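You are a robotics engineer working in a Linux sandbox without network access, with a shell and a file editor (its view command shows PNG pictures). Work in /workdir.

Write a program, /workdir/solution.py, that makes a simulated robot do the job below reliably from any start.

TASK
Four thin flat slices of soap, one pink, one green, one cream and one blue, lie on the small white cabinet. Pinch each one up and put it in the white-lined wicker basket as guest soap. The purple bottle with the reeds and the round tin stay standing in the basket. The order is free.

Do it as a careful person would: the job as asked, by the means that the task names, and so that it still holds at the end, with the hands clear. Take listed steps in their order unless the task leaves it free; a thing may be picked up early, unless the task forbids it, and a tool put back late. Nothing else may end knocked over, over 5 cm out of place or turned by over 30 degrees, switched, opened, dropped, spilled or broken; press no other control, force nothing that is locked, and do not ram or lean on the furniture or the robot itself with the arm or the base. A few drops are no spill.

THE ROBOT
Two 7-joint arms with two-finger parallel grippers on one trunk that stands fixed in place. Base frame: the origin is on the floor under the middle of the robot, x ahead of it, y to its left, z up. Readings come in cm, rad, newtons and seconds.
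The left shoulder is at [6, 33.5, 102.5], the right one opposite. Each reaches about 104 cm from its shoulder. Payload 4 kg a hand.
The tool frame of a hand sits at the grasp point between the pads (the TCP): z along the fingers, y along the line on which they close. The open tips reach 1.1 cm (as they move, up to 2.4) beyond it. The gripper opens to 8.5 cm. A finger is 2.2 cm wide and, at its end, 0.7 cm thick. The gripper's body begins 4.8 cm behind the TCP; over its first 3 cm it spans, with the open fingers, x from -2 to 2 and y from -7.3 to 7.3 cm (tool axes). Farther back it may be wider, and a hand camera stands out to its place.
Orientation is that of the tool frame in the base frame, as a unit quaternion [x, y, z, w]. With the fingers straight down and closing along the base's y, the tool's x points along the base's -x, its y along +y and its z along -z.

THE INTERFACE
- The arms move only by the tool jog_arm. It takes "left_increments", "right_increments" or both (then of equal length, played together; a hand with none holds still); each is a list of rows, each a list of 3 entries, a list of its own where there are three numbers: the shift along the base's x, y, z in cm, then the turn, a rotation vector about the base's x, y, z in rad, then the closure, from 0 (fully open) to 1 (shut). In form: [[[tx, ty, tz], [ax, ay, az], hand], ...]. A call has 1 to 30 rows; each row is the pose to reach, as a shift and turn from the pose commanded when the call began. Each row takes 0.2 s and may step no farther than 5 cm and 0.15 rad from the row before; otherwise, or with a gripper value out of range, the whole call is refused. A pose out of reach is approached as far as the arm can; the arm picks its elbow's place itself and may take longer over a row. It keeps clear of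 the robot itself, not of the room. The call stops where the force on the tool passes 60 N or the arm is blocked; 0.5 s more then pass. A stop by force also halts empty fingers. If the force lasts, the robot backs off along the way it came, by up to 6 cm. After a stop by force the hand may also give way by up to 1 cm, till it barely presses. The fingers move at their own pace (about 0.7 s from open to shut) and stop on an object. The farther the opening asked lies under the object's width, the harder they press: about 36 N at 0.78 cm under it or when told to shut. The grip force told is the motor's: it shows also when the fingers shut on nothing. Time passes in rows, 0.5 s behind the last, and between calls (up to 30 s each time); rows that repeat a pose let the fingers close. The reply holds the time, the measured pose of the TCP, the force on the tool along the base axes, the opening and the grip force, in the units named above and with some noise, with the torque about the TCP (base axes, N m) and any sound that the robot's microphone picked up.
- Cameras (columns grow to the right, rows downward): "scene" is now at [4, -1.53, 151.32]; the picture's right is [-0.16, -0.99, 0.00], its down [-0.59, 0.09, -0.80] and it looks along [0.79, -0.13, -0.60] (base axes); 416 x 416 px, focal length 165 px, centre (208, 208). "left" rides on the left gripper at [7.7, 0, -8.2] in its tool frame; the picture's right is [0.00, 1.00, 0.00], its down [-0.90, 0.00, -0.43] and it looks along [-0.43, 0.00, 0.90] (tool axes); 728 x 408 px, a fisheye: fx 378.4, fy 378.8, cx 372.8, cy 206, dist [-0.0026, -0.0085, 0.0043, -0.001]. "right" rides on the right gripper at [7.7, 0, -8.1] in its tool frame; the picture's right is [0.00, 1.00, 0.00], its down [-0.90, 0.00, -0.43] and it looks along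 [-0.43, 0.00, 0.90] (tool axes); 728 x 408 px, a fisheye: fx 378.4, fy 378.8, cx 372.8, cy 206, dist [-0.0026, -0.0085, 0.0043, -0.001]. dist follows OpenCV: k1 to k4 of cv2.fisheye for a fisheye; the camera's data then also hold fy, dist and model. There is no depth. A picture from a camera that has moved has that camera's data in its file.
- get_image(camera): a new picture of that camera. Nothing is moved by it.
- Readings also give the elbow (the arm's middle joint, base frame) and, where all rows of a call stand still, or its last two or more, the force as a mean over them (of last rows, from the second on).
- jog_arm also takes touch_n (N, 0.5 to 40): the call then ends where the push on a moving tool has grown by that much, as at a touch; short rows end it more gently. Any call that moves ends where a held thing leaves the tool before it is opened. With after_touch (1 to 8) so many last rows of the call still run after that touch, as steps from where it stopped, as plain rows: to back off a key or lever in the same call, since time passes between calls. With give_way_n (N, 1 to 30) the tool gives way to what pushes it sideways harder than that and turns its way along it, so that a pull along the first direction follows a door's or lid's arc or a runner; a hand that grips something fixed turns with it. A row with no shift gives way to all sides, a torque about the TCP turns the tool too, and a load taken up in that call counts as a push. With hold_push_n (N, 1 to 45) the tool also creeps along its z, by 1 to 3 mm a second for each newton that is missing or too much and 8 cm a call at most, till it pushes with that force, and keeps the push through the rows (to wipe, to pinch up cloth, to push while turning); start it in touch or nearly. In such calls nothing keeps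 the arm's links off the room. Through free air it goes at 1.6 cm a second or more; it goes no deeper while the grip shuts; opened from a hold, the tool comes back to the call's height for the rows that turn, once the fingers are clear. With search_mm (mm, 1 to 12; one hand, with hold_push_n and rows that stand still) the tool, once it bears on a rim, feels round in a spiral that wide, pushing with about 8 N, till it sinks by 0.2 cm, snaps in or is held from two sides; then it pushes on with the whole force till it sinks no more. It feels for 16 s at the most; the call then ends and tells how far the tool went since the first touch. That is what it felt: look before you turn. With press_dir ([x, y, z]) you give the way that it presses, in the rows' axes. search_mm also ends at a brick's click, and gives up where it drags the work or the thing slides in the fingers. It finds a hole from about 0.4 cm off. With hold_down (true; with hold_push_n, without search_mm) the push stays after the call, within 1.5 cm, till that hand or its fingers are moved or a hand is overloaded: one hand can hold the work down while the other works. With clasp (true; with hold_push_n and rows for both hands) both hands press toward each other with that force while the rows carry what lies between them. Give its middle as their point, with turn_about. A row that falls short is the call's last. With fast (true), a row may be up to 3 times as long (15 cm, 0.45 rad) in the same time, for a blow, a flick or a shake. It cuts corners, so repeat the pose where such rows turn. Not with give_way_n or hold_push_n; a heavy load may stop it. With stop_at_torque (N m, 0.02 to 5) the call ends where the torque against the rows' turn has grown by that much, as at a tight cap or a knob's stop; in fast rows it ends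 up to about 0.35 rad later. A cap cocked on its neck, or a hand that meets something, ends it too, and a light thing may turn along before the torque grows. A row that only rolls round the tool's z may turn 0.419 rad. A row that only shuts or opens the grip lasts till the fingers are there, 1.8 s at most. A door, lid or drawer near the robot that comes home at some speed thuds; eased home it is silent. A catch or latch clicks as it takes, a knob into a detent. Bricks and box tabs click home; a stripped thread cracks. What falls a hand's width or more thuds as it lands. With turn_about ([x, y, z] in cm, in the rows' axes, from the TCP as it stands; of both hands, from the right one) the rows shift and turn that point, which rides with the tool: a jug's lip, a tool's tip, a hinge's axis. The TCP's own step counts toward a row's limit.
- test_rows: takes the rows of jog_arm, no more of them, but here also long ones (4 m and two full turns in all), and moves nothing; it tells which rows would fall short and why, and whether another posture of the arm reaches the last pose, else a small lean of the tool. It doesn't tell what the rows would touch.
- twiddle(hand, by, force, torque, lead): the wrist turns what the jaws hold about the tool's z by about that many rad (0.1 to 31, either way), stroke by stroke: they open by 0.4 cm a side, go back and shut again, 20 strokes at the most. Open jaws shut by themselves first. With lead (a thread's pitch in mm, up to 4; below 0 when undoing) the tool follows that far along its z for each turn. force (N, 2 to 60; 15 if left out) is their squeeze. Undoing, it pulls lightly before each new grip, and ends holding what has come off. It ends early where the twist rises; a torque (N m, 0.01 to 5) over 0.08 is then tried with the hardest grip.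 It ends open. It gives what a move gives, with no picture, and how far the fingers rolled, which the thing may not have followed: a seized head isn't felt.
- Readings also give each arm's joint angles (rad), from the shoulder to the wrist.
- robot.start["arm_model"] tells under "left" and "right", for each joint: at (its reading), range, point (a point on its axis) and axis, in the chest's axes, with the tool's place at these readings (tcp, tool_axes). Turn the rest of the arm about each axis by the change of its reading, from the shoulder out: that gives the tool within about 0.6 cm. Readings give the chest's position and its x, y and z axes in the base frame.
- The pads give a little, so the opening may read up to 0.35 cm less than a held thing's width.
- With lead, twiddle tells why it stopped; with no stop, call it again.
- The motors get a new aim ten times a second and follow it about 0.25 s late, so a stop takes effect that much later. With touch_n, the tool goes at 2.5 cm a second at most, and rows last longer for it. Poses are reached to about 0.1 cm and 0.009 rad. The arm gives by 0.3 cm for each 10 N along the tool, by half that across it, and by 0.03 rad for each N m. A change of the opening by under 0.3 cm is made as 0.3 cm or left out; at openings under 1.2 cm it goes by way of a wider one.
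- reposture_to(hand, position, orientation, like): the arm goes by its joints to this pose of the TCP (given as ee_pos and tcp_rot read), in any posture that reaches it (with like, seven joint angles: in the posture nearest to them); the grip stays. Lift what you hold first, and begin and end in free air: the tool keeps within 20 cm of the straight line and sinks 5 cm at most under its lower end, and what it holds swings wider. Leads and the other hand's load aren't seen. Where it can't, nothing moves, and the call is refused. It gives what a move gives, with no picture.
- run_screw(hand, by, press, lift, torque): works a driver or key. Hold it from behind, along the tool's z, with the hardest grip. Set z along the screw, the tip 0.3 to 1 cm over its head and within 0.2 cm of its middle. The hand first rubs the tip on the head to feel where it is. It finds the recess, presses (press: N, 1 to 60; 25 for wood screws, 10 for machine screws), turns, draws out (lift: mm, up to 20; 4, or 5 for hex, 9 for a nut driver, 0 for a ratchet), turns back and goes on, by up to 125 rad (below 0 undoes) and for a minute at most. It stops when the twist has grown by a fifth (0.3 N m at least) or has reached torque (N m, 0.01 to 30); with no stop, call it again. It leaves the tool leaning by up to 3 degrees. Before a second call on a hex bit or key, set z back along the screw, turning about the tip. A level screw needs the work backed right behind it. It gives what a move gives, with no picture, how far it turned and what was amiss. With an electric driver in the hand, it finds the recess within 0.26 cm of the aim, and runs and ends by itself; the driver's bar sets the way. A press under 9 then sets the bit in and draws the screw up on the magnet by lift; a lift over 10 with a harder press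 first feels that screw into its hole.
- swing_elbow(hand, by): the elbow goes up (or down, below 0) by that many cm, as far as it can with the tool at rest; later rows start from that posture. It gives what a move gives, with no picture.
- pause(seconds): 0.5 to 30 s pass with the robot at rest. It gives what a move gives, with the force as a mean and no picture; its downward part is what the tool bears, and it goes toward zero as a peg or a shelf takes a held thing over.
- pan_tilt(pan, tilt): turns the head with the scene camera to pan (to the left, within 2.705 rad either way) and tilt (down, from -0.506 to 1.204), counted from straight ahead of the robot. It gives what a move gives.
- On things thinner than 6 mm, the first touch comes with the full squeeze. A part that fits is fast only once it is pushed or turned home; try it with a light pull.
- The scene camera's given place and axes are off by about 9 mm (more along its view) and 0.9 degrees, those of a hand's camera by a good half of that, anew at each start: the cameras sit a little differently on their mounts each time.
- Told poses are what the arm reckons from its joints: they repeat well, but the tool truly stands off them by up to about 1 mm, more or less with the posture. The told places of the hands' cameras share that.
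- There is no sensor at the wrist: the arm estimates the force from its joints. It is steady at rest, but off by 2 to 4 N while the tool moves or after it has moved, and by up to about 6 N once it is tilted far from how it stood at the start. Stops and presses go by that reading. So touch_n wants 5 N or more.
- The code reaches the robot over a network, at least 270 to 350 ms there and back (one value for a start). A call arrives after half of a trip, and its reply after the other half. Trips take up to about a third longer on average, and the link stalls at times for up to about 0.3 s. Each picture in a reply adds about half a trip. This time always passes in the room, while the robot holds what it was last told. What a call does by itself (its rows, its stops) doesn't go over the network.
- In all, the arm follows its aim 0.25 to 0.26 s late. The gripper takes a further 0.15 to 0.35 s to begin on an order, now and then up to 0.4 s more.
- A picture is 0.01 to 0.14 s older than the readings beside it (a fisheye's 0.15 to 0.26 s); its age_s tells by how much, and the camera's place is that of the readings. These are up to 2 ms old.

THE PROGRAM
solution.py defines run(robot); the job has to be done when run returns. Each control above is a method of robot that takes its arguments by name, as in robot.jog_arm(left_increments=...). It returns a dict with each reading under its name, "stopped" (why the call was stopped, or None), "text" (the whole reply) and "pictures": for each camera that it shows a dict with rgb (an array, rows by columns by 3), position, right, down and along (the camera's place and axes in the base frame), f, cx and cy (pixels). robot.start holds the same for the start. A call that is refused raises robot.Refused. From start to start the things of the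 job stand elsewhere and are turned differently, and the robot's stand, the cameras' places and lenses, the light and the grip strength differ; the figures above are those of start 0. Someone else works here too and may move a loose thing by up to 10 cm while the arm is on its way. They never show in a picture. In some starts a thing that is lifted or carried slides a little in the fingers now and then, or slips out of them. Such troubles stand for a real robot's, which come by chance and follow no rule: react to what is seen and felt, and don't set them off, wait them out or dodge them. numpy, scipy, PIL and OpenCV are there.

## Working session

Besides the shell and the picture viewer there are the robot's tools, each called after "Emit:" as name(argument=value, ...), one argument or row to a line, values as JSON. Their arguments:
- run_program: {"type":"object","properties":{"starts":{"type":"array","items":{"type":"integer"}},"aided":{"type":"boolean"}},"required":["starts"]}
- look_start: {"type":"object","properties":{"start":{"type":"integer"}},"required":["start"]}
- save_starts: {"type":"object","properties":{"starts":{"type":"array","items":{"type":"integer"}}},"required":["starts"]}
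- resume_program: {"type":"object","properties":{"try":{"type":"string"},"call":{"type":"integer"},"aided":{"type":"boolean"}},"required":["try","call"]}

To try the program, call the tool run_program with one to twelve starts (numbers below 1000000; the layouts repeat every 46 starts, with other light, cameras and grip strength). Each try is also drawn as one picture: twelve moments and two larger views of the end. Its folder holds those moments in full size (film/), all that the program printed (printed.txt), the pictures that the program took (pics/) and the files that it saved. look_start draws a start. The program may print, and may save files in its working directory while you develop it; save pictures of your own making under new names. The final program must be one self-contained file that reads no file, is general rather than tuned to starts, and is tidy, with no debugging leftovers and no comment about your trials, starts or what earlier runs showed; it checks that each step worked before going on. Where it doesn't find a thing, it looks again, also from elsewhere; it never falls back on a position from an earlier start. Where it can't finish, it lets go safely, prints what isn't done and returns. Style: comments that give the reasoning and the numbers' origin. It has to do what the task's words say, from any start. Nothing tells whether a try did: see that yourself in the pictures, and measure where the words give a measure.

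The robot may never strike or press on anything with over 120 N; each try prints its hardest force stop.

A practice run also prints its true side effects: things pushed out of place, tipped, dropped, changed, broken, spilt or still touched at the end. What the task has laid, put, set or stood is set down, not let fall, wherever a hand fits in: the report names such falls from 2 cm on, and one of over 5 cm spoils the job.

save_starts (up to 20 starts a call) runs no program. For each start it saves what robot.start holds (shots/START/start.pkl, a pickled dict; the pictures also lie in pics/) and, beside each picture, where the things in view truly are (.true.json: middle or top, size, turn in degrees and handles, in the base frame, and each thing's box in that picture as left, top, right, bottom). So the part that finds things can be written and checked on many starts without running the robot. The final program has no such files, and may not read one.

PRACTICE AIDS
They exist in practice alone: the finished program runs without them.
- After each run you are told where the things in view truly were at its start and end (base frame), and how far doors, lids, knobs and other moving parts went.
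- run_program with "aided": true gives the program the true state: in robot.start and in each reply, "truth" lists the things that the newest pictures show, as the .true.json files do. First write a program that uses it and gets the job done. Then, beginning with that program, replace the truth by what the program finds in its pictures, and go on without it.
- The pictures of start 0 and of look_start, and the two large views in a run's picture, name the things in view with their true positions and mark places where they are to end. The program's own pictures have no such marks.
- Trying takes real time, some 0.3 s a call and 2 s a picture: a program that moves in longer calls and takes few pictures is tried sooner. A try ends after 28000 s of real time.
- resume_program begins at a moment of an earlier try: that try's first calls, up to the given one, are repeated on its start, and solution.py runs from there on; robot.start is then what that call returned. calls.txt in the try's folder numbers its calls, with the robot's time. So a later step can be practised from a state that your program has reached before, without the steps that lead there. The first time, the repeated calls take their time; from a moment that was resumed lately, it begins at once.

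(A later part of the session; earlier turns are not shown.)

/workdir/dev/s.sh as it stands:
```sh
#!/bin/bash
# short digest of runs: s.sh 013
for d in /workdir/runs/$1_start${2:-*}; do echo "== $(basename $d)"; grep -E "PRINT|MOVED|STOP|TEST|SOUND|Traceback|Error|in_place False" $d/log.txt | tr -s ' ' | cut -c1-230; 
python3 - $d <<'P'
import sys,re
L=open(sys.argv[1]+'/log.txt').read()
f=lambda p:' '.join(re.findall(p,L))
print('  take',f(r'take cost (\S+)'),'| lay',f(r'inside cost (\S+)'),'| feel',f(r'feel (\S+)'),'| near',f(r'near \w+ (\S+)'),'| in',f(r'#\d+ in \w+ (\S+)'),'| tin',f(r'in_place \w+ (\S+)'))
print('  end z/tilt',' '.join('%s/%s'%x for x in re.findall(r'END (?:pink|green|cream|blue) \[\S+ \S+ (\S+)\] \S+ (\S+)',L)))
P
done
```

```bash
cd /workdir/dev; awk 'length>100' src/*.py; ./build.sh hook.py; cat src/40_view.py src/50_find.py
```

```text
# --------------------------------------------------------------------------- pictures

def edges(spacing, *lines):
    """Pairs of near points (m, 2, 3) along polylines: a place on an edge and its direction."""
    pairs = []
    for line in lines:
        points = polyline(line, spacing)
        middles = (points[1:] + points[:-1]) / 2
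        pairs.append(np.stack([middles, middles + 0.05 * unit(np.diff(points, axis=0))], 1))
    return np.vstack(pairs)


def put_edges(pairs, spots):
    points = put(pairs.reshape(-1, 3), spots)
    return points.reshape(points.shape[:-2] + pairs.shape)


class View:
    """A picture with its camera. Colours are logarithmic (lightness, redness, yellowness),
    so that their differences hardly depend on the exposure or on the colour cast."""

    def __init__(self, picture, gap=None):
        self.picture, self.gap = picture, gap
        self.mount(np.zeros(6))
        red, green, blue = np.moveaxis(np.log(picture["rgb"].astype(np.float32) + 12), -1, 0)
        self.colours = np.dstack([(red + green + blue) / 3, red - green, (red + green) / 2 - blue])
        self.blurred = {}

    def mount(self, error):
        """Correct the told camera by its mount's error: a shift and a turn in its own axes."""
        told = np.stack([self.picture[key] for key in ("right", "down", "along")], 1)
        turn = Rotation.from_rotvec(error[3:]).as_matrix()
        self.eye, self.axes = self.picture["position"] + told @ error[:3], told @ turn
        self.uncovered = np.ones(self.picture["rgb"].shape[:2], np.float32)
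        if self.gap is not None:
            hand = hand_points(round(float(np.clip(self.gap, 0.1, OPEN)), 1))
            tip = hand[:, 2].max()
            for side, front, back in ((-1, 0, 3.8), (1, 0, 3.8), (-1, 3.5, 7), (1, 3.5, 7)):
                part = hand[(side * hand[:, 1] > 0) & (abs(2 * (tip - hand[:, 2]) - front - back)
                                                       <= back - front + 0.01)]
                pixels = self.lens(((part - CAMERA_AT) @ CAMERA_AXES - error[:3]) @ turn)
                cv2.fillConvexPoly(self.uncovered, cv2.convexHull(pixels.astype(np.int32)), 0)
        self.uncovered = cv2.erode(self.uncovered, np.ones((9, 9)), borderValue=0)

    def lens(self, rays):
        """Pixels of directions given in the camera's axes."""
        picture = self.picture
        if "dist" in picture:
            sideways = np.hypot(rays[..., 0], rays[..., 1]) + 1e-9
            angle = np.minimum(np.arctan2(sideways, rays[..., 2]), 1.5)
            scale = angle * np.polyval([*picture["dist"][::-1], 1], angle ** 2) / sideways
        else:
            scale = 1 / np.maximum(rays[..., 2], 1e-3)
        focal = (picture["f"], picture.get("fy", picture["f"]))
        return rays[..., :2] * scale[..., None] * focal + (picture["cx"] - 0.5, picture["cy"] - 0.5)

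    def pixels(self, points):
        return self.lens((points - self.eye) @ self.axes)

    def mask(self, points):
        """1 where a convex solid through the points lies in the picture, else 0."""
        hull = cv2.convexHull(np.round(self.pixels(points)).astype(np.int32))
        return cv2.fillConvexPoly(np.zeros_like(self.uncovered), hull, 1)

    @staticmethod
    def read(image, pixels):
        rows = np.clip(pixels, -99, 9999).reshape(-1, pixels.shape[-2], 2).astype(np.float32)
        values = cv2.remap(image, rows, None, cv2.INTER_LINEAR, borderMode=cv2.BORDER_REPLICATE)
        return values.reshape(pixels.shape[:-1] + image.shape[2:])

    def shows(self, pixels):
        """1 in the picture, 0 outside it and behind the hand's own fingers."""
        return self.read(self.uncovered, pixels)

    def colour(self, pixels, blur=1.0):
        if blur not in self.blurred:
            self.blurred[blur] = cv2.GaussianBlur(self.colours, (0, 0), blur)
        return self.read(self.blurred[blur], pixels)

    def across(self, pairs, blur=1.0):
        """The step in colour across edges given as pairs of pixels (..., m, 2, 2)."""
        normal = 1.2 * blur * unit(pairs[..., 1, :] - pairs[..., 0, :])[..., ::-1] * (1, -1)
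        return (self.colour(pairs[..., 0, :] + normal, blur)
                - self.colour(pairs[..., 0, :] - normal, blur))

    def edge(self, pairs, blur=1.2, step=0.08):
        """The step in colour across edges, with a length of 0 to 1 for how sharp it is. Smooth
        shading, whose step grows with the blur, gives 0. The length saturates, so that one harsh
        edge cannot outweigh many faint ones."""
        fine, coarse = (self.across(pairs, size) * (1, 2, 2) for size in (blur, 2 * blur))
        return unit(fine) * np.tanh(over(2 * length(fine) - length(coarse)) / step)[..., None]


def find_mount(pictures):
    """The error of a hand camera's mount, from the outline of its own open fingers."""
    # Only the fingers are dark in all pictures, so keep the lightest value of each pixel.
    view = View({**pictures[0], "rgb": np.max([picture["rgb"] for picture in pictures], 0)})
    turn = np.radians(np.arange(5, 76, 14))
    finger = edges(0.2, [(1.09, 4.91, 0.3), (1.09, 4.91, 0.85)],      # the pad's outer side,
                   [(1.09, 4.8, 0.92), (1.09, 4.35, 0.92)],           # its rounded end,
                   [(0.9, 4.25, 1.2), (-0.7, 4.25, 1.2)],
                   [(-1.04, 4.25, 0.6), (-1.04, 4.25, -2.2)],         # its far side,
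                   [(0.75, 5.56, -2.4), (0.75, 5.56, -1.2)],          # the finger's back
                   np.c_[np.full(6, 1.19), 5.03 + 0.58 * np.cos(turn), 0.58 * np.sin(turn) - 3.22])
    reverse = np.stack([finger[:, 0], 2 * finger[:, 0] - finger[:, 1]], 1)
    rays = (np.vstack([reverse, finger * (1, -1, 1)]).reshape(-1, 3) - CAMERA_AT) @ CAMERA_AXES
    usual = np.array([0.3, 0.3, 0.55, 0.0055, 0.0055, 0.0055])   # the stated spread of the mounts

    def cost(errors, blur):
        seen = (rays - errors[:, None, :3]) @ Rotation.from_rotvec(errors[:, 3:]).as_matrix()
        pairs = view.lens(seen).reshape(len(errors), -1, 2, 2)
        darker = np.tanh(view.across(pairs, blur)[..., 0] / 0.6).mean(1)
        return 0.002 * ((errors / usual) ** 2).sum(1) - darker

    error = np.zeros(6)
    for blur, wide in ((4.0, (3.5, 3.5, 3.5, 0, 0, 0)), (2.0, (0.8, 0.8, 0.8, 2, 2, 2)),
                       (1.0, (0.4, 0.4, 0.3, 2, 2, 2))):
        error, _ = evolve(lambda errors: cost(errors, blur), error - usual * wide,
                          error + usual * wide, error[None], draws=1500, rounds=30)
    return error


# --------------------------------------------------------------------------- finding things

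def rounded(half, corner, z):
    """48 points round a level rectangle with round corners, and their outward normals."""
    square = polyline([(1, -1), (1, 1), (-1, 1), (-1, -1), (1, -1)], 2 / 12 + 1e-9)[:-1] * half
    core = np.clip(square, corner - np.array(half), np.array(half) - corner)
    normals = unit(square - core)
    return np.c_[core + corner * normals, np.full(48, z)], np.c_[normals, np.zeros(48)]


def wicker_match(view, spots):
    """How well a picture shows a brown band with white above and below it at basket spots."""
    pixels = []
    for half, height in (((7.8, 9.3), 1.3), ((8.0, 9.5), 3.4),      # wicker
                         ((8.9, 10.4), 7.0), ((8.6, 10.1), -0.3)):  # lining, cabinet
        points, normals = rounded(half, 1.5, TOP_Z + height)
        placed = put(points[::2], spots)
        pixels.append(view.pixels(placed))
    facing = over((unit(view.eye - placed) * put(normals[::2], spots * (0, 0, 1))).sum(-1))
    low, high, lining, cabinet = (view.colour(row) for row in pixels)
    # Wicker is about 0.6 darker and 0.6 yellower than white; the wooden floor only 0.2 yellower.
    darker = lining[..., 0] - (low + high)[..., 0] / 2
    yellower = (low + high)[..., 2] / 2 - np.maximum(lining[..., 2], cabinet[..., 2])
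    brown = np.clip(np.minimum(yellower, 2 * darker), 0, 0.5) - abs(lining - cabinet)[..., 2] / 2
    return (np.prod([view.shows(row) for row in pixels], 0) * facing * (brown - 0.05)).sum(-1)


def best_places(cost, candidates, wide, count, **effort):
    """Refine the best few candidates that lie apart: a list of (values, cost), best first."""
    costs = np.concatenate([cost(candidates[i:i + 500]) for i in range(0, len(candidates), 500)])
    found = []
    for _ in range(count):
        best = candidates[costs.argmin()]
        costs[length(candidates[:, :2] - best[:2]) < 1.5 * wide[0]] = np.inf
        found.append(evolve(cost, best - wide, best + wide, best[None], **effort))
    return sorted(found, key=lambda pair: pair[1])


def find_basket(views):
    """The basket's spot to about a centimetre, searched for all over the reach; and the match."""
    spots = grid(np.arange(0, 110, 2.0), np.arange(-110, 110, 3.0), np.linspace(-0.6, 0.6, 5))
    spots = spots[abs(length(spots[:, :2]) - 80) < 35]
    spots[:, 2] += np.arctan2(spots[:, 1], spots[:, 0])   # its long side faces the robot, roughly
    spot, cost = best_places(lambda spots: -sum(over(wicker_match(view, spots)) for view in views),
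                             spots, (3, 4, 0.25), 4, draws=500, rounds=12)[0]
    return spot, -cost


def basket_cover(view, basket):
    """Mask of the picture that the basket covers."""
    return view.mask(put(np.vstack([rounded((7.8, 9.3), 1.5, TOP_Z)[0],
                                    rounded((8.9, 10.4), 2.5, RIM_Z - 0.3)[0]]), basket))


def basket_hollow(view, basket):
    """Mask of the picture that shows the basket's inside."""
    return view.mask(put(rounded((8.2, 9.7), 2.0, RIM_Z - 0.2)[0], basket))


def rim_match(views, spots):
    """How well the pictures show the outline of the basket's rolled rim at nearby spots."""
    middle, outward = rounded((8.45, 10.15), 2.25, RIM_Z - 0.55)
    along, match, seen = np.cross(UP, outward), 0.0, 4.0
    for view in views:
        grazed = unit(np.cross(along, np.r_[local(view.eye, spots[0]), view.eye[2]] - middle))
        grazed *= 0.55 * np.sign((grazed * (UP + 0.15 * outward)).sum(1, keepdims=True))
        outline = np.stack([middle + grazed, middle + grazed + 0.05 * along], 1)
        pairs = view.pixels(put_edges(outline, spots))
        visible = view.shows(pairs[:, :, 0])
        match, seen = match + (visible * length(view.edge(pairs))).sum(1), seen + visible.sum(1)
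    return match / seen


def fit_basket(views, spot):
    """The basket's spot to about 2 mm, from its rim and its wicker together."""
    wide = np.array([1.0, 1.0, 0.1])
    return evolve(lambda spots: -rim_match(views, spots)
                  - sum(wicker_match(view, spots) for view in views) / len(views),
                  spot - wide, spot + wide, spot[None], draws=500, rounds=8)[0]


def find_top(views, basket):
    """The spot of the cabinet's top, which is lighter than all around it; and the match."""
    outline = edges(2.0, SQUARE * (*TOP_HALF, 0) + TOP_Z * UP)
    masks = [view.uncovered * (1 - basket_cover(view, basket)) for view in views]

    def cost(spots, blur):
        total = 0.0
        for view, mask in zip(views, masks):
            pairs = view.pixels(put_edges(outline, spots))
            lighter = np.tanh(view.across(pairs, blur)[..., 0] / -0.1)
            total -= (view.read(mask, pairs[:, :, 0]) * lighter).mean(1) / len(views)
        return total

    shifts = grid(np.arange(-4, 4.1, 0.8), np.arange(-12, 12.1, 0.8), np.arange(-0.5, 0.51, 0.04))
    spots = put(shifts, basket) + (0, 0, basket[2])
    spot, _ = best_places(lambda spots: cost(spots, 3.0), spots, (1, 1, 0.05), 3,
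                          draws=100, rounds=4)[0]
    wide = np.array([0.5, 0.5, 0.03])
    spot, best = evolve(lambda spots: cost(spots, 1.5), spot - wide, spot + wide,
                        draws=100, rounds=5)
    return spot, -best


def find_bottle(views, basket):
    """The purple bottle's spot in the basket, from the hue step at its sides; and the match."""
    heights = FLOOR_Z + np.array([1.0, 2.5, 4.0, 5.5, 8.0, 9.0, 10.3])
    radii = np.array([2.1, 2.1, 2.1, 2.1, 1.2, 1.2, 1.55])[:, None]

    def cost(places):
        axis, total = put(heights[:, None] * UP, np.c_[places, 0 * places[:, 0]]), 0.0
        for view in views:
            sideways = unit(np.cross(UP, view.eye - axis))
            for side in (-1, 1):
                inner, outer = (view.pixels(axis + side * (radii + by) * sideways)
                                for by in (-0.3, 0.3))
                # Against white the bottle is 0.07 redder and 0.14 less yellow.
                purple = (view.colour(inner, 2.5) - view.colour(outer, 2.5)) @ (0, 1, -0.5)
                total -= (view.shows(inner) * np.clip(purple / 0.14, -1, 1)).mean(1)
        return total / (2 * len(views))

    places = put(grid(np.arange(-6, 6.1, 0.5), np.arange(-7.5, 7.6, 0.5), (0,)), basket)[:, :2]
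    place, best = best_places(cost, places, np.array([0.5, 0.5]), 1, draws=50, rounds=3)[0]
    return np.r_[place, 0.0], -best


def tin_match(views, masks, spots, blur):
    """How well the pictures show the two round edges of the tin at spots."""
    turn = np.linspace(0, 2 * np.pi, 20, endpoint=False)[:, None] + (0, 0.01)
    outward = np.tile(np.stack([np.cos(turn), 0 * turn, np.sin(turn)], -1), (2, 1, 1))
    face = np.repeat([(0, -1, 0), (0, 1, 0)], 20, 0)
    rims = put_edges(4.2 * outward + 1.35 * face[:, None] + TIN_Z * UP, spots)
    normals = put(np.vstack([outward[:, 0], face]), spots * (0, 0, 1)).reshape(len(spots), 2, -1, 3)
    match = seen = 0.0
    for view, mask in zip(views, masks):
        pairs = view.pixels(rims)
        facing = (normals * (view.eye - rims[:, None, :, 0])).sum(-1).max(1) > 0
        visible = facing * view.read(mask, pairs[:, :, 0])
        match += (visible * length(view.edge(pairs, blur))).sum(1)
        seen += visible.sum(1) + 3
    return match / seen


def find_tin(views, basket, bottle):
    """The spot of the tin, searched for all over the basket's floor; and the match."""
    masks = [view.uncovered * basket_hollow(view, basket) for view in views]
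    spots = put(grid(np.arange(-6.3, 6.4, 0.7), np.arange(-7.7, 7.8, 0.7),
                     np.arange(-0.5, 0.5, 0.05) * np.pi), basket) + (0, 0, basket[2])
    corners = put(grid((-4, 0, 4), (-1, 1), (0,)), spots)
    spots = spots[(off_rectangle(corners, basket, BASKET_INSIDE).max(1) < 0)
                  & (length(corners[..., :2] - bottle[:2]).min(1) > BOTTLE_RADIUS)]
    wide = np.array([0.7, 0.7, 0.15])
    rough = best_places(lambda spots: -tin_match(views, masks, spots, 2.5), spots, wide, 3,
                        draws=50, rounds=3)
    spot, best = min((evolve(lambda spots: -tin_match(views, masks, spots, 1.2), spot - wide / 2,
                             spot + wide / 2, spot[None], draws=100, rounds=4)
                      for spot, _ in rough), key=lambda found: found[1])
    return spot, -best


def tin_in_place(view, room):
    """Whether a picture shows about half of the tin's outline within 4 mm of its spot, and no
    clearly better fit farther off."""
    masks = [view.uncovered * basket_hollow(view, room.basket)]
    near, far = (-evolve(lambda spots: -tin_match([view], masks, spots, 1.2),
                         room.tin - wide, room.tin + wide, draws=draws, rounds=4)[1]
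                 for wide, draws in (((0.4, 0.4, 0.05), 150), ((2, 2, 0.1), 1500)))
    return near > max(0.45, far - 0.03)


GLARE = np.log(246 + 12)   # the lightness from which the clipping at 255 wipes pale hues out


class Ground:
    """Where a view shows the top, or the floor inside the basket, and that white's colour."""

    def __init__(self, view, room, inside):
        self.view, self.inside = view, inside
        self.mask = view.uncovered * (basket_hollow(view, room.basket) if inside
                                      else 1 - basket_cover(view, room.basket))
        turn = np.linspace(0, 2 * np.pi, 24)
        ring = np.c_[np.cos(turn), np.sin(turn), 0 * turn]
        tin = [TIN_RADIUS * ring[:, [0, 2, 1]] + (0, y, TIN_Z) for y in (-TIN_HALF, TIN_HALF)]
        bottle = [BOTTLE_RADIUS * ring + z * UP for z in (FLOOR_Z, REEDS_Z)]
        # The flower is cream itself, so it is left out with a wide margin.
        flower = [(FLOWER_RADIUS + 1.5) * ring + (FLOWER_Z + z * FLOWER_HALF) * UP for z in (-1, 1)]
        for solid, spot in ((tin, room.tin), (bottle, room.bottle), (flower, room.bottle)):
            self.mask *= 1 - view.mask(put(np.vstack(solid), spot))
        share = grid(np.linspace(-0.95, 0.95, 20), np.linspace(-0.95, 0.95, 38), (1,))
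        pixels = view.pixels(put(share * (*BASKET_INSIDE, FLOOR_Z), room.basket) if inside
                             else put(share * (*TOP_HALF, TOP_Z), room.top))
        samples = view.colour(pixels)[self.shows(pixels) > 0.5]
        self.white = np.median(samples, 0) if len(samples) else np.zeros(3)

    def shows(self, pixels):
        return self.view.read(self.mask, pixels)

    def hues(self, pixels):
        """0 to 1 for each of COLOURS. Even in glare, pink is 0.07 redder than the white, green
        0.12 less red, and blue 0.07 less red and 0.09 less yellow. Cream is none of these; it
        is 0.07 yellower and 0.3 lighter than the basket's shady floor, but at most 0.05 yellower
        than the top, so there plain white counts by half. What is overexposed may be any."""
        colours = self.view.colour(pixels, 2.4)
        glare = 0.03 * (colours[..., :1] > GLARE)
        light, red, yellow = np.moveaxis(colours - self.white, -1, 0)
        pink, green = red - 0.6 * abs(yellow), np.minimum(yellow, 0.2 * yellow) - red
        blue = np.minimum(-0.7 * yellow, -1.5 * red)
        tint = 0.6 * over(yellow + 0.2 * np.clip(light, -0.1, 0.05))
        cream = np.min([0.065 - np.max([pink, green, blue, -yellow], 0), 0.2 - yellow,
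                        (0.015 if self.inside else 0.032) + tint,
                        (0.03 if self.inside else 0.08) + 0.15 * light], 0)
        hues = np.maximum(np.stack([pink, green, cream, blue], -1), glare)
        return np.clip((hues - 0.015) / 0.035, 0, 1)


def slice_match(grounds, room, spots, size, tolerance):
    """How well pictures show a slice of each colour at spots (n, 4): (n, 4) values, 0 to 1.
    That is the share of its outline that is an edge, times the share of its face in that hue."""
    core = size / 2 - 0.3   # the edges are rounded by 0.3 cm
    line = edges(0.8, SQUARE * core)
    sides = unit(line[:, 1] - line[:, 0]) @ unit(np.diff(SQUARE, axis=0)).T > 0.5
    lift = spots[:, 3, None, None] * UP
    line = put_edges(line + size[2] / 2 * UP, spots[:, :3]) + lift[:, None]
    across = ((-0.7, 0.7), (1.0,)) if size[1] > size[2] else ((0,), (1.0, 2.0))
    face = put(grid((-1.3, 0, 1.3), *across), spots[:, :3]) + lift
    matches = []
    for ground in grounds:
        view = ground.view
        grazed = unit(np.cross(view.eye - line[:, :, 0], line[:, :, 1] - line[:, :, 0]))
        bulge = 0.3 * grazed + np.sign(grazed[..., 2:]) * core[2] * UP
        pairs, pixels = view.pixels(line + bulge[:, :, None]), view.pixels(face)
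        blur = tolerance * view.picture["f"] / length(view.eye - face.mean((0, 1)))
        visible = ground.shows(pairs[:, :, 0])
        steps = visible[..., None] * view.edge(pairs, 0.6 * max(2, round(blur / 0.6)), 0.05)
        # Along a side the steps of a true edge add up, while grain cancels out. A corner of
        # the cabinet has such sides too, but not all round, so the weakest side counts half.
        edge = length(sides.T @ steps)
        weakest = ((edge + 0.2) / (visible @ sides + 0.5)).min(1)
        outline = np.sqrt(weakest * edge.sum(1) / (visible.sum(1) + 3))
        # Soap is plain: a pattern, which has edges everywhere, is no slice.
        grain = abs(view.colour(pixels, 1.2) - view.colour(pixels, 2.4))[..., 0]
        visible = ground.shows(pixels)
        weight = visible * np.clip(2 - grain / 0.04, 0, 1) / (visible.sum(1, keepdims=True) + 0.5)
        matches.append(outline[:, None] * (weight[..., None] * ground.hues(pixels)).sum(1))
    possible = ((abs(off_rectangle(face, room.basket, BASKET_HALF) + 0.25).min(1) > 0.4)
                & (np.minimum(room.off_tin(face), room.off_bottle(face)).min(1) > -0.5)
                & (off_rectangle(spots, room.top, TOP_HALF) < -0.7))
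    # Glare or a thing in the way may spoil most pictures, so the best two decide.
    best = np.sort(matches, 0)[-2:]
    return possible[:, None] * np.maximum(best.mean(0), 0.85 * best[-1])


Sighting = namedtuple("Sighting", "spot size match")


def find_slices(views, room, colours, size, inside, near):
    """The best sighting of a slice of a size, for each colour: on the top or inside the
    basket, and all over it or within 2 cm of a place."""
    grounds = [Ground(view, room, inside) for view in views]
    half, middle = (BASKET_INSIDE, room.basket) if inside else (TOP_HALF, room.top)
    if near is not None:
        half, middle = (2, 2), near[:3]
    spots = put(grid(*(np.arange(-size, size + 0.1, 0.5) for size in half),
                     np.arange(10) * np.pi / 10), middle)
    spots = spots[(off_rectangle(spots, room.basket, BASKET_INSIDE) < 0) == inside]

    def match(spots, tolerance):
        return slice_match(grounds, room, room.settle(spots, but=colours), size, tolerance)

    rough = np.vstack([match(spots[i:i + 800], 0.2) for i in range(0, len(spots), 800)])
    found, wide = {}, np.array([0.9, 0.9, 0.3])   # shadows draw the rough match aside
    for colour in colours:
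        column, fits = COLOURS.index(colour), []
        for _ in range(4):
            seed = spots[rough[:, column].argmax()]
            alike = abs(wrap(spots[:, 2] - seed[2], np.pi)) < 0.5
            rough[alike & (length(spots[:, :2] - seed[:2]) < 1), column] = -1
            fits.append(evolve(lambda spots: -match(spots, 0.08)[:, column],
                               seed - wide, seed + wide, seed[None], draws=800, rounds=5))
        spot, cost = min(fits, key=lambda fit: fit[1])
        found[colour] = Sighting(room.settle(spot[None], but=colours)[0], size, -cost)
    return found
```

Emit:
run_program(
  starts=[23024,27600,5016,32204,32208,32211,32215,32221],
)

```text
start 23024: the program ran to its end; ended at 428 s after 186 calls; force stops 0; side effects: none; picture: runs/027_start23024/film.png
truly, at the start (base frame, cm): soap end middle [83.2, -15.6, 78.7], turned -10.0 degrees; wicker basket top [76.0, -0.5, 78.7], turned 0.0 degrees; soap end middle [71.9, -16.0, 78.7], turned -12.0 degrees; soap end middle [82.2, -22.4, 78.7], turned 109.0 degrees; soap end middle [73.5, 11.7, 78.7], turned 90.0 degrees; diffuser flower middle [79.6, -5.6, 88.9], turned -20.0 degrees; patterned tin middle [75.0, 1.0, 82.9], turned -12.0 degrees; diffuser reed middle [79.2, -4.2, 89.8], turned -110.0 degrees; diffuser reed middle [79.6, -3.7, 90.0], turned -155.0 degrees; diffuser reed middle [79.2, -4.9, 89.6], turned -65.0 degrees; diffuser reed middle [80.3, -3.7, 90.2], turned 160.0 degrees; diffuser reed middle [80.8, -4.2, 90.4], turned 115.0 degrees; diffuser reed middle [80.8, -4.8, 90.6], turned 70.0 degrees; wicker basket middle [76.0, -0.5, 82.6], turned 3.0 degrees
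truly, at the end (base frame, cm): soap end middle [79.3, 5.5, 81.2], turned -11.0 degrees; wicker basket top [76.0, -0.5, 78.7], turned 0.0 degrees; soap end middle [77.8, 6.3, 79.2], turned 172.0 degrees; soap end middle [79.8, 5.8, 80.2], turned 167.0 degrees; soap end middle [81.1, 4.9, 79.2], turned 84.0 degrees; hair band middle [60.8, 49.5, 85.0], its own corners [[57.5, 49.3, 75.0], [61.7, 49.0, 74.6], [63.7, 50.8, 78.0], [59.2, 50.6, 77.5]], 11% lying open; sweatshirt middle [71.9, 56.8, 98.8], its own corners (two of the hem, then the upper outer ends) [[60.8, 69.8, 58.0], [83.8, 43.5, 69.1], [85.8, 65.3, 127.8], [74.2, 75.3, 126.9]], the middle of its top edge [78.8, 68.8, 127.8], 25% lying open; basin tap lever middle [80.0, -59.8, 92.1], turned to -0.0 degrees (shut 0.0, open 25.0); toothbrush middle [85.7, -46.9, 89.9], turned -23.0 degrees
truly, parts that move: basin tap lever turns from 0 (shut) to 25 (open) degrees: -0 at the start, -0 to -0 on the way, -0 at the end
427 All four are in the basket.

start 27600: the program ran to its end; ended at 413 s after 186 calls; force stops 0; side effects: none; picture: runs/027_start27600/film.png
truly, at the start (base frame, cm): soap end middle [74.8, -15.5, 78.7], turned -2.0 degrees; wicker basket top [71.5, 4.5, 78.7], turned 0.0 degrees; soap end middle [65.4, -13.0, 78.7], turned 143.0 degrees; soap end middle [71.8, -10.2, 78.7], turned 20.0 degrees; soap end middle [69.0, 16.7, 78.7], turned 90.0 degrees
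truly, at the end (base frame, cm): soap end middle [76.2, 9.8, 80.2], turned 75.0 degrees; wicker basket top [71.5, 4.5, 78.7], turned 0.0 degrees; soap end middle [76.0, 10.1, 79.2], turned 85.0 degrees; soap end middle [70.1, 10.5, 79.2], turned 85.0 degrees; soap end middle [72.7, 10.4, 79.2], turned 84.0 degrees; hair band middle [55.8, 54.5, 85.0], its own corners [[52.5, 54.3, 75.0], [56.7, 54.0, 74.6], [58.7, 55.8, 78.0], [54.2, 55.6, 77.5]], 11% lying open; sweatshirt middle [66.9, 61.8, 98.8], its own corners (two of the hem, then the upper outer ends) [[55.8, 74.8, 58.0], [78.8, 48.5, 69.1], [80.8, 70.3, 127.8], [69.2, 80.3, 126.9]], the middle of its top edge [73.8, 73.8, 127.8], 25% lying open; basin tap lever middle [75.0, -54.8, 92.1], turned to -0.0 degrees (shut 0.0, open 25.0); toothbrush middle [80.7, -41.9, 89.9], turned -23.0 degrees; tap head middle [79.3, -54.8, 90.9], turned to -0.0 degrees (shut -40.0, open 40.0); toothbrush middle [81.5, -38.1, 90.0], turned -59.0 degrees; toothbrush middle [82.5, -41.9, 89.8], turned 29.0 degrees; tongue cleaner middle [82.7, -37.0, 91.3], turned 1.0 degrees; toothbrush holder middle [80.2, -39.5, 84.9], turned 0.0 degrees; soap pump middle [79.4, -63.6, 93.5], slid to -0.0 (shut 0.0, open 1.1); pop-up plug middle [63.9, -54.5, 71.7], slid to -0.0 (shut 0.0, open 1.1)
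truly, parts that move: basin tap lever turns from 0 (shut) to 25 (open) degrees: -0 at the start, -0 to -0 on the way, -0 at the end; tap head turns from -40 (shut) to 40 (open) degrees: -0 at the start, -0 to -0 on the way, -0 at the end; soap pump slides from 0 (shut) to 11 (open) mm: -0 at the start, -0 to -0 on the way, -0 at the end; pop-up plug slides from 0 (shut) to 11 (open) mm: -0 at the start, -0 to -0 on the way, -0 at the end
412 All four are in the basket.

start 5016: the program ran to its end; ended at 537 s after 236 calls; force stops 0; side effects: none; picture: runs/027_start5016/film.png
truly, at the start (base frame, cm): soap end middle [91.4, -18.2, 78.7], turned 117.0 degrees; soap end middle [77.2, -12.7, 78.7], turned -179.0 degrees; soap end middle [89.1, -9.8, 78.7], turned -13.0 degrees; soap end middle [84.2, 16.7, 78.7], turned 90.0 degrees
truly, at the end (base frame, cm): soap end middle [88.2, 11.3, 79.2], turned 108.0 degrees; soap end middle [91.5, 10.1, 79.2], turned 99.0 degrees; soap end middle [89.1, 9.1, 80.1], turned 97.0 degrees; soap end middle [91.7, 10.0, 80.2], turned 102.0 degrees; hair band middle [65.8, 54.5, 85.0], its own corners [[62.5, 54.3, 75.0], [66.7, 54.0, 74.6], [68.7, 55.8, 78.0], [64.2, 55.6, 77.5]], 11% lying open; sweatshirt middle [76.9, 61.8, 98.8], its own corners (two of the hem, then the upper outer ends) [[65.8, 74.8, 58.0], [88.8, 48.5, 69.1], [90.8, 70.3, 127.8], [79.2, 80.3, 126.9]], the middle of its top edge [83.8, 73.8, 127.8], 25% lying open; basin tap lever middle [85.0, -54.8, 92.1], turned to -0.0 degrees (shut 0.0, open 25.0)
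truly, parts that move: basin tap lever turns from 0 (shut) to 25 (open) degrees: -0 at the start, -0 to -0 on the way, -0 at the end; tap head turns from -40 (shut) to 40 (open) degrees: -0 at the start, -0 to -0 on the way, -0 at the end; pop-up plug slides from 0 (shut) to 11 (open) mm: -0 at the start, -0 to -0 on the way, -0 at the end
536 All four are in the basket.

start 32204: the program ran to its end; ended at 534 s after 245 calls; force stops 0; side effects: none; picture: runs/027_start32204/film.png
truly, at the start (base frame, cm): soap end middle [85.6, -15.4, 78.7], turned 114.0 degrees; soap end middle [75.4, -17.5, 78.7], turned -31.0 degrees; soap end middle [77.7, -9.5, 78.7], turned -77.0 degrees; soap end middle [83.2, 16.7, 78.7], turned 90.0 degrees
truly, at the end (base frame, cm): soap end middle [85.2, 11.2, 79.2], turned -79.0 degrees; soap end middle [90.7, 10.0, 79.2], turned -93.0 degrees; soap end middle [88.3, 10.1, 79.7], turned -93.0 degrees; soap end middle [91.8, 9.0, 80.2], turned 101.0 degrees; hair band middle [65.8, 54.5, 85.0], its own corners [[62.5, 54.3, 75.0], [66.7, 54.0, 74.6], [68.7, 55.8, 78.0], [64.2, 55.6, 77.5]], 11% lying open; sweatshirt middle [76.9, 61.8, 98.8], its own corners (two of the hem, then the upper outer ends) [[65.8, 74.8, 58.0], [88.8, 48.5, 69.1], [90.8, 70.3, 127.8], [79.2, 80.3, 126.9]], the middle of its top edge [83.8, 73.8, 127.8], 25% lying open; basin tap lever middle [85.0, -54.8, 92.1], turned to -0.0 degrees (shut 0.0, open 25.0)
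truly, parts that move: basin tap lever turns from 0 (shut) to 25 (open) degrees: -0 at the start, -0 to -0 on the way, -0 at the end; pop-up plug slides from 0 (shut) to 11 (open) mm: -0 at the start, -0 to -0 on the way, -0 at the end
346 The pink slice was let go in the basket, but does not show clearly there.
458 Trouble: the cream slice met something on its way down.
534 All four are in the basket.

start 32208: the program ran to its end; ended at 392 s after 184 calls; force stops 0; side effects: none; picture: runs/027_start32208/film.png
truly, at the start (base frame, cm): soap end middle [65.4, -15.3, 78.7], turned 176.0 degrees; soap end middle [77.3, -12.1, 78.7], turned 2.0 degrees; soap end middle [70.7, -14.2, 78.7], turned -102.0 degrees; soap end middle [73.6, 16.7, 78.7], turned 90.0 degrees
truly, at the end (base frame, cm): soap end middle [78.2, 10.6, 80.2], turned 94.0 degrees; soap end middle [80.9, 9.7, 80.2], turned -84.0 degrees; soap end middle [77.3, 10.9, 79.2], turned 90.0 degrees; hair band middle [55.8, 54.5, 85.0], its own corners [[52.5, 54.3, 75.0], [56.7, 54.0, 74.6], [58.7, 55.8, 78.0], [54.2, 55.6, 77.5]], 11% lying open; sweatshirt middle [66.9, 61.8, 98.8], its own corners (two of the hem, then the upper outer ends) [[55.8, 74.8, 58.0], [78.8, 48.5, 69.1], [80.8, 70.3, 127.8], [69.2, 80.3, 126.9]], the middle of its top edge [73.8, 73.8, 127.8], 25% lying open; basin tap lever middle [75.0, -54.8, 92.1], turned to -0.0 degrees (shut 0.0, open 25.0); toothbrush middle [80.7, -41.9, 89.9], turned -23.0 degrees; tap head middle [79.3, -54.8, 90.9], turned to -0.0 degrees (shut -40.0, open 40.0); toothbrush middle [81.5, -38.1, 90.0], turned -59.0 degrees; toothbrush middle [82.5, -41.9, 89.8], turned 29.0 degrees; tongue cleaner middle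 [82.7, -37.0, 91.3], turned 1.0 degrees; toothbrush holder middle [80.2, -39.5, 84.9], turned 0.0 degrees; soap pump middle [79.4, -63.6, 93.5], slid to -0.0 (shut 0.0, open 1.1); pop-up plug middle [63.9, -54.5, 71.7], slid to -0.0 (shut 0.0, open 1.1); empty toothpaste tube middle [82.2, -47.5, 87.5], turned -90.0 degrees; spotted scarf middle [63.3, 54.5, 72.3], its own corners [[57.8, 53.6, 49.8], [66.5, 54.1, 49.3], [69.0, 54.8, 53.1], [60.3, 55.8, 52.9]], 3% lying open
truly, parts that move: basin tap lever turns from 0 (shut) to 25 (open) degrees: -0 at the start, -0 to -0 on the way, -0 at the end; tap head turns from -40 (shut) to 40 (open) degrees: -0 at the start, -0 to -0 on the way, -0 at the end; soap pump slides from 0 (shut) to 11 (open) mm: -0 at the start, -0 to -0 on the way, -0 at the end; pop-up plug slides from 0 (shut) to 11 (open) mm: -0 at the start, -0 to -0 on the way, -0 at the end
391 All four are in the basket.

start 32211: the program ran to its end; ended at 522 s after 245 calls; force stops 0; side effects: none; picture: runs/027_start32211/film.png
truly, at the start (base frame, cm): soap end middle [71.3, -18.8, 78.7], turned 53.0 degrees; wicker basket top [70.8, -0.5, 78.7], turned 0.0 degrees; soap end middle [64.8, -23.0, 78.7], turned 90.0 degrees; soap end middle [79.2, -15.2, 78.7], turned -63.0 degrees; soap end middle [68.3, 11.7, 78.7], turned 90.0 degrees; diffuser flower middle [74.4, -5.6, 88.9], turned -20.0 degrees; diffuser reed middle [74.0, -4.9, 89.6], turned -65.0 degrees; diffuser reed middle [74.0, -4.2, 89.8], turned -110.0 degrees
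truly, at the end (base frame, cm): wicker basket top [70.8, -0.5, 78.7], turned 0.0 degrees; soap end middle [74.9, 5.0, 80.2], turned 79.0 degrees; soap end middle [72.3, 5.4, 80.7], turned 79.0 degrees; soap end middle [72.1, 5.6, 79.2], turned 82.0 degrees; hair band middle [55.8, 49.5, 85.0], its own corners [[52.5, 49.3, 75.0], [56.7, 49.0, 74.6], [58.7, 50.8, 78.0], [54.2, 50.6, 77.5]], 11% lying open; sweatshirt middle [66.9, 56.8, 98.8], its own corners (two of the hem, then the upper outer ends) [[55.8, 69.8, 58.0], [78.8, 43.5, 69.1], [80.8, 65.3, 127.8], [69.2, 75.3, 126.9]], the middle of its top edge [73.8, 68.8, 127.8], 25% lying open; basin tap lever middle [75.0, -59.8, 92.1], turned to -0.0 degrees (shut 0.0, open 25.0); toothbrush middle [80.7, -46.9, 89.9], turned -23.0 degrees; tap head middle [79.3, -59.8, 90.9], turned to -0.0 degrees (shut -40.0, open 40.0); toothbrush middle [81.5, -43.1, 90.0], turned -59.0 degrees; toothbrush middle [82.5, -46.9, 89.8], turned 29.0 degrees; tongue cleaner middle [82.7, -42.0, 91.3], turned 1.0 degrees; toothbrush holder middle [80.2, -44.5, 84.9], turned 0.0 degrees; patterned tin middle [69.8, 1.0, 82.9], turned -12.0 degrees; pop-up plug middle [63.9, -59.5, 71.7], slid to -0.0 (shut 0.0, open 1.1); soap pump middle [79.4, -68.6, 93.5], slid to -0.0 (shut 0.0, open 1.1)
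truly, parts that move: basin tap lever turns from 0 (shut) to 25 (open) degrees: -0 at the start, -0 to -0 on the way, -0 at the end; tap head turns from -40 (shut) to 40 (open) degrees: -0 at the start, -0 to -0 on the way, -0 at the end; pop-up plug slides from 0 (shut) to 11 (open) mm: -0 at the start, -0 to -0 on the way, -0 at the end; soap pump slides from 0 (shut) to 11 (open) mm: -0 at the start, -0 to -0 on the way, -0 at the end
118 Trouble: the basket or the tin is not where it was.
522 All four are in the basket.

start 32215: the program ran to its end; ended at 445 s after 207 calls; force stops 0; side effects: none; picture: runs/027_start32215/film.png
truly, at the start (base frame, cm): soap end middle [88.5, -6.8, 78.7], turned -46.0 degrees; wicker basket top [80.7, 9.5, 78.7], turned 0.0 degrees; soap end middle [81.8, -11.7, 78.7], turned 81.0 degrees; soap end middle [79.9, -5.7, 78.7], turned 99.0 degrees; soap end middle [78.2, 21.7, 78.7], turned 90.0 degrees
truly, at the end (base frame, cm): soap end middle [85.0, 15.6, 80.2], turned 62.0 degrees; wicker basket top [80.7, 9.5, 78.7], turned 0.0 degrees; soap end middle [84.6, 11.4, 79.7], turned 143.0 degrees; hair band middle [65.8, 59.5, 85.0], its own corners [[62.5, 59.3, 75.0], [66.7, 59.0, 74.6], [68.7, 60.8, 78.0], [64.2, 60.6, 77.5]], 11% lying open; sweatshirt middle [76.9, 66.8, 98.8], its own corners (two of the hem, then the upper outer ends) [[65.8, 79.8, 58.0], [88.8, 53.5, 69.1], [90.8, 75.3, 127.8], [79.2, 85.3, 126.9]], the middle of its top edge [83.8, 78.8, 127.8], 25% lying open; basin tap lever middle [85.0, -49.8, 92.1], turned to -0.0 degrees (shut 0.0, open 25.0)
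truly, parts that move: basin tap lever turns from 0 (shut) to 25 (open) degrees: -0 at the start, -0 to -0 on the way, -0 at the end; pop-up plug slides from 0 (shut) to 11 (open) mm: -0 at the start, -0 to -0 on the way, -0 at the end
444 All four are in the basket.

start 32221: the program ran to its end; ended at 432 s after 201 calls; force stops 0; side effects: none; picture: runs/027_start32221/film.png
truly, at the start (base frame, cm): soap end middle [81.4, -5.1, 78.7], turned 163.0 degrees; soap end middle [74.2, -8.9, 78.7], turned 94.0 degrees; soap end middle [86.7, -10.2, 78.7], turned -19.0 degrees; soap end middle [79.0, 21.7, 78.7], turned 90.0 degrees
truly, at the end (base frame, cm): soap end middle [86.0, 14.9, 81.2], turned -104.0 degrees; soap end middle [85.0, 14.8, 80.2], turned 162.0 degrees; soap end middle [83.3, 15.1, 79.2], turned 90.0 degrees; soap end middle [86.2, 14.9, 79.2], turned 88.0 degrees; hair band middle [60.8, 59.5, 85.0], its own corners [[57.5, 59.3, 75.0], [61.7, 59.0, 74.6], [63.7, 60.8, 78.0], [59.2, 60.6, 77.5]], 11% lying open; sweatshirt middle [71.9, 66.8, 98.8], its own corners (two of the hem, then the upper outer ends) [[60.8, 79.8, 58.0], [83.8, 53.5, 69.1], [85.8, 75.3, 127.8], [74.2, 85.3, 126.9]], the middle of its top edge [78.8, 78.8, 127.8], 25% lying open; basin tap lever middle [80.0, -49.8, 92.1], turned to -0.0 degrees (shut 0.0, open 25.0); toothbrush middle [85.7, -36.9, 89.9], turned -23.0 degrees; tap head middle [84.3, -49.8, 90.9], turned to -0.0 degrees (shut -40.0, open 40.0); toothbrush middle [86.5, -33.1, 90.0], turned -59.0 degrees; toothbrush middle [87.5, -36.9, 89.8], turned 29.0 degrees; pop-up plug middle [68.9, -49.5, 71.7], slid to -0.0 (shut 0.0, open 1.1)
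truly, parts that move: basin tap lever turns from 0 (shut) to 25 (open) degrees: -0 at the start, -0 to -0 on the way, -0 at the end; tap head turns from -40 (shut) to 40 (open) degrees: -0 at the start, -0 to -0 on the way, -0 at the end; pop-up plug slides from 0 (shut) to 11 (open) mm: -0 at the start, -0 to -0 on the way, -0 at the end
431 All four are in the basket.
```

```bash
cd /workdir/dev; ./s.sh 027; cat t20.py; sed -n 1,60p /workdir/runs/027_start32211/log.txt | cut -c1-200
```

```text
== 027_start23024
 427.8 PRINT All four are in the basket.
  take 0.07 0.35 0.39 0.76 | lay 0.27 2.17 2.10 4.54 | feel -0.04 -0.01 -0.12 -0.06 -0.17 0.25 -0.24 -0.06 | near 0.77 0.81 0.56 0.77 | in 0.79 0.80 0.79 0.79 | tin 0.68 0.46 0.51 0.48
  end z/tilt 
== 027_start27600
 252.9 tin_in_place False 0.52
 412.5 PRINT All four are in the basket.
  take 0.00 0.09 0.00 0.74 | lay 0.42 0.86 1.86 2.63 | feel -0.01 -0.25 -0.07 -0.00 -0.03 -0.21 -0.08 0.01 | near 0.75 0.79 0.80 0.75 | in 0.78 0.81 0.80 0.81 | tin 0.66 0.60 0.52 0.75 0.68
  end z/tilt 
== 027_start32204
 346.6 PRINT The pink slice was let go in the basket, but does not show clearly there.
 458.1 PRINT Trouble: the cream slice met something on its way down.
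 534.0 PRINT All four are in the basket.
  take 0.13 1.38 0.41 0.14 0.66 0.12 | lay 0.53 1.85 3.17 4.36 4.05 | feel -0.06 -0.01 -0.06 0.02 -0.03 0.01 -0.07 0.70 -0.03 0.03 -0.07 2.99 -0.52 | near 0.79 0.79 0.78 0.80 0.50 0.79 | in 0.79 0.80 0.36 0.30 0.30 0.81 | tin 0.75 0.79 0.61 0.72 0.72
  end z/tilt 
== 027_start32208
 309.1 tin_in_place False 0.44
 391.7 PRINT All four are in the basket.
  take 0.03 0.10 0.00 0.99 | lay 0.50 0.85 2.45 2.62 | feel -0.06 0.02 -0.02 0.02 -0.05 -0.45 -0.09 -0.01 | near 0.78 0.76 0.78 0.80 | in 0.80 0.81 0.78 0.79 | tin 0.72 0.50 0.78 0.44 0.78
  end z/tilt 
== 027_start32211
 112.7 tin_in_place False 0.63
 118.6 tin_in_place False 0.57
 118.6 PRINT Trouble: the basket or the tin is not where it was.
 522.3 PRINT All four are in the basket.
  take 0.00 0.02 0.00 1.77 | lay 0.68 1.08 1.93 3.67 | feel -0.33 -0.54 -0.20 -0.13 -0.35 -0.53 -0.39 -0.02 | near 0.80 0.78 0.78 0.79 | in 0.80 0.81 0.81 0.81 | tin 0.63 0.57 0.54 0.58 0.63 0.55
  end z/tilt 
== 027_start32215
 444.4 PRINT All four are in the basket.
  take 0.17 0.56 2.88 0.54 0.09 | lay 0.32 1.97 2.25 2.60 | feel -0.14 -0.00 -0.14 0.09 -0.11 0.67 -0.08 -0.03 -0.15 0.04 | near 0.75 0.80 0.72 0.80 0.80 | in 0.80 0.80 0.53 0.54 0.54 0.79 | tin 0.71 0.64 0.61 0.56
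  end z/tilt 
== 027_start32221
 431.3 PRINT All four are in the basket.
  take 0.22 0.30 0.42 0.50 0.04 | lay 0.29 2.08 2.03 5.29 | feel -0.10 0.03 -0.08 0.02 -0.08 -0.03 -0.08 0.03 -0.09 -0.29 | near 0.78 0.79 0.80 0.79 0.76 | in 0.79 0.81 0.77 0.80 | tin 0.73 0.50 0.56 0.62
  end z/tilt 
== 027_start5016
 536.5 PRINT All four are in the basket.
  take 0.15 1.46 0.62 0.10 2.44 0.11 | lay 0.73 2.02 5.13 4.78 | feel -0.11 0.01 -0.13 -0.03 -0.12 -0.00 -0.12 -0.43 -0.10 -0.01 -0.11 -0.04 | near 0.81 0.80 0.79 0.80 0.79 0.79 | in 0.77 0.80 0.79 0.55 0.47 0.45 | tin 0.74 0.79 0.68 0.70
  end z/tilt 
import sys
from data import *
S=load(sys.argv[1])
show(S,list(map(int,sys.argv[2:])),cols=2,sc=.8,marks=False)
   0.0    basket [71.25 -0.96  0.05] 1.49 
   0.0 survey
  22.8    basket [70.67  0.42  0.02] 1.83 
  64.5    top [73.42 -5.44  0.01] 0.48 
  64.5    bottle [74.73 -4.72  0.  ] 0.41 
  64.5    tin [69.83  0.89 -0.13] 0.51 
  64.5    #6 top pink 0.75 [ 71.28 -18.78   0.96]  | green 0.80 [ 64.83 -22.89   1.57]  | cream 0.68 [ 79.02 -15.31   2.06]  | blue 0.80 [67.77 11.6   1.58]  |
  64.5    basket [70.76 -0.55  0.06]  mounts [ 0.2   0.62 -0.52 -0.    0.    0.  ] [-0.3   0.13 -1.14  0.   -0.   -0.01]
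  64.5    laying [0.33 0.33]
  64.5 hover pink right q 0 cost 0.00 [ 71.28 -18.78   0.96  78.2 ] [  -0.    0. -305.]
  86.6    #7 near pink 0.80 [ 71.28 -18.97   0.91]  |
  86.6 take cost 0.00 [  -1.    0. -308.]
  96.7    feel -0.33 [0.3, -2.3, 3.6] gap 3.79 NO TOUCH
 100.8    grip 1.8 -> 2.59 21.0
 103.6 over pink
 103.6    laying [0.33 0.44]
 112.7    tin_in_place False 0.63
 118.6    tin_in_place False 0.57
 118.6 PRINT Trouble: the basket or the tin is not where it was.
 118.6 survey
 149.8    basket [70.78 -0.77  0.09] 2.21 
 199.1    top [73.41 -5.52  0.01] 0.48 
 199.1    bottle [74.69 -4.6   0.  ] 0.41 
 199.1    tin [69.73  1.09 -0.19] 0.52 
 199.1    #16 top green 0.79 [ 64.89 -22.88   1.58]  | cream 0.68 [ 78.99 -15.26   2.04]  | blue 0.81 [67.81 11.76  1.56]  |
 199.1    basket [70.68 -0.71  0.05]  mounts [ 0.2   0.62 -0.52 -0.    0.    0.  ] [-0.3   0.13 -1.14  0.   -0.   -0.01]
 199.1 over pink
 199.1    laying [0.4  0.53]
 223.1    tin_in_place True 0.54
 223.1 lay right inside cost 0.68 [4.34 5.65] [74.72  5.16 -1.73 78.7 ] [ -3. -23. -99.]
 234.9    feel -0.54 [2.2, 1.0, 3.9] gap 2.59 NO TOUCH
 238.5    grip 3.2 -> 3.19 0.1
 242.2 search pink
 256.2    #18 in pink 0.80 [74.8   4.74  1.39]  |
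 256.2    #18 EDGE pink 0.31   |
 256.2    laying [1.06 1.67]
 256.2 hover blue left q 2 cost 0.05 [67.81 11.76  1.56 78.2 ] [-12.   0. 270.]
 271.5    #19 near blue 0.78 [68.12 11.97  1.57]  |
 271.5 take cost 0.02 [-10.  -0. 270.]
 281.7    feel -0.20 [0.6, 2.0, 3.6] gap 3.77 NO TOUCH
 285.8    grip 1.8 -> 2.59 21.8
 288.6 over blue
 288.6    laying [1.08 1.67]
 296.8    tin_in_place True 0.58
 296.8 lay left inside cost 1.08 [1.56 6.31] [71.91  5.67 -1.72 78.7 ] [ -0.  -3. 262.]
 308.4    feel -0.13 [1.0, 1.0, 0.7] gap 2.59 stopped in row 18 (left hand): the force on the tool changed
 309.8    grip 1.8 -> 2.59 21.6
 313.4    grip 3.2 -> 3.19 0.0
 317.0 search blue
 328.0    grip 8.5 -> 8.52 0.1
 328.0    #21 in blue 0.81 [72.11  5.26  1.41]  |
 328.0    laying [1.74 1.75]
 328.0 hover green right q 2 cost 0.00 [ 64.89 -22.88   1.58  78.2 ] [ -0.   0. -90.]
 341.8    #22 near green 0.78 [ 64.82 -23.1    1.61]  |
 341.8 take cost 0.00 [ -0.   0. -88.]
 352.0    feel -0.35 [1.6, -0.7, 5.1] gap 3.79 NO TOUCH
 356.1    grip 1.8 -> 2.59 21.4
 358.8 over green
 358.8    laying [1.74 1.77]
 368.2    tin_in_place True 0.63
```

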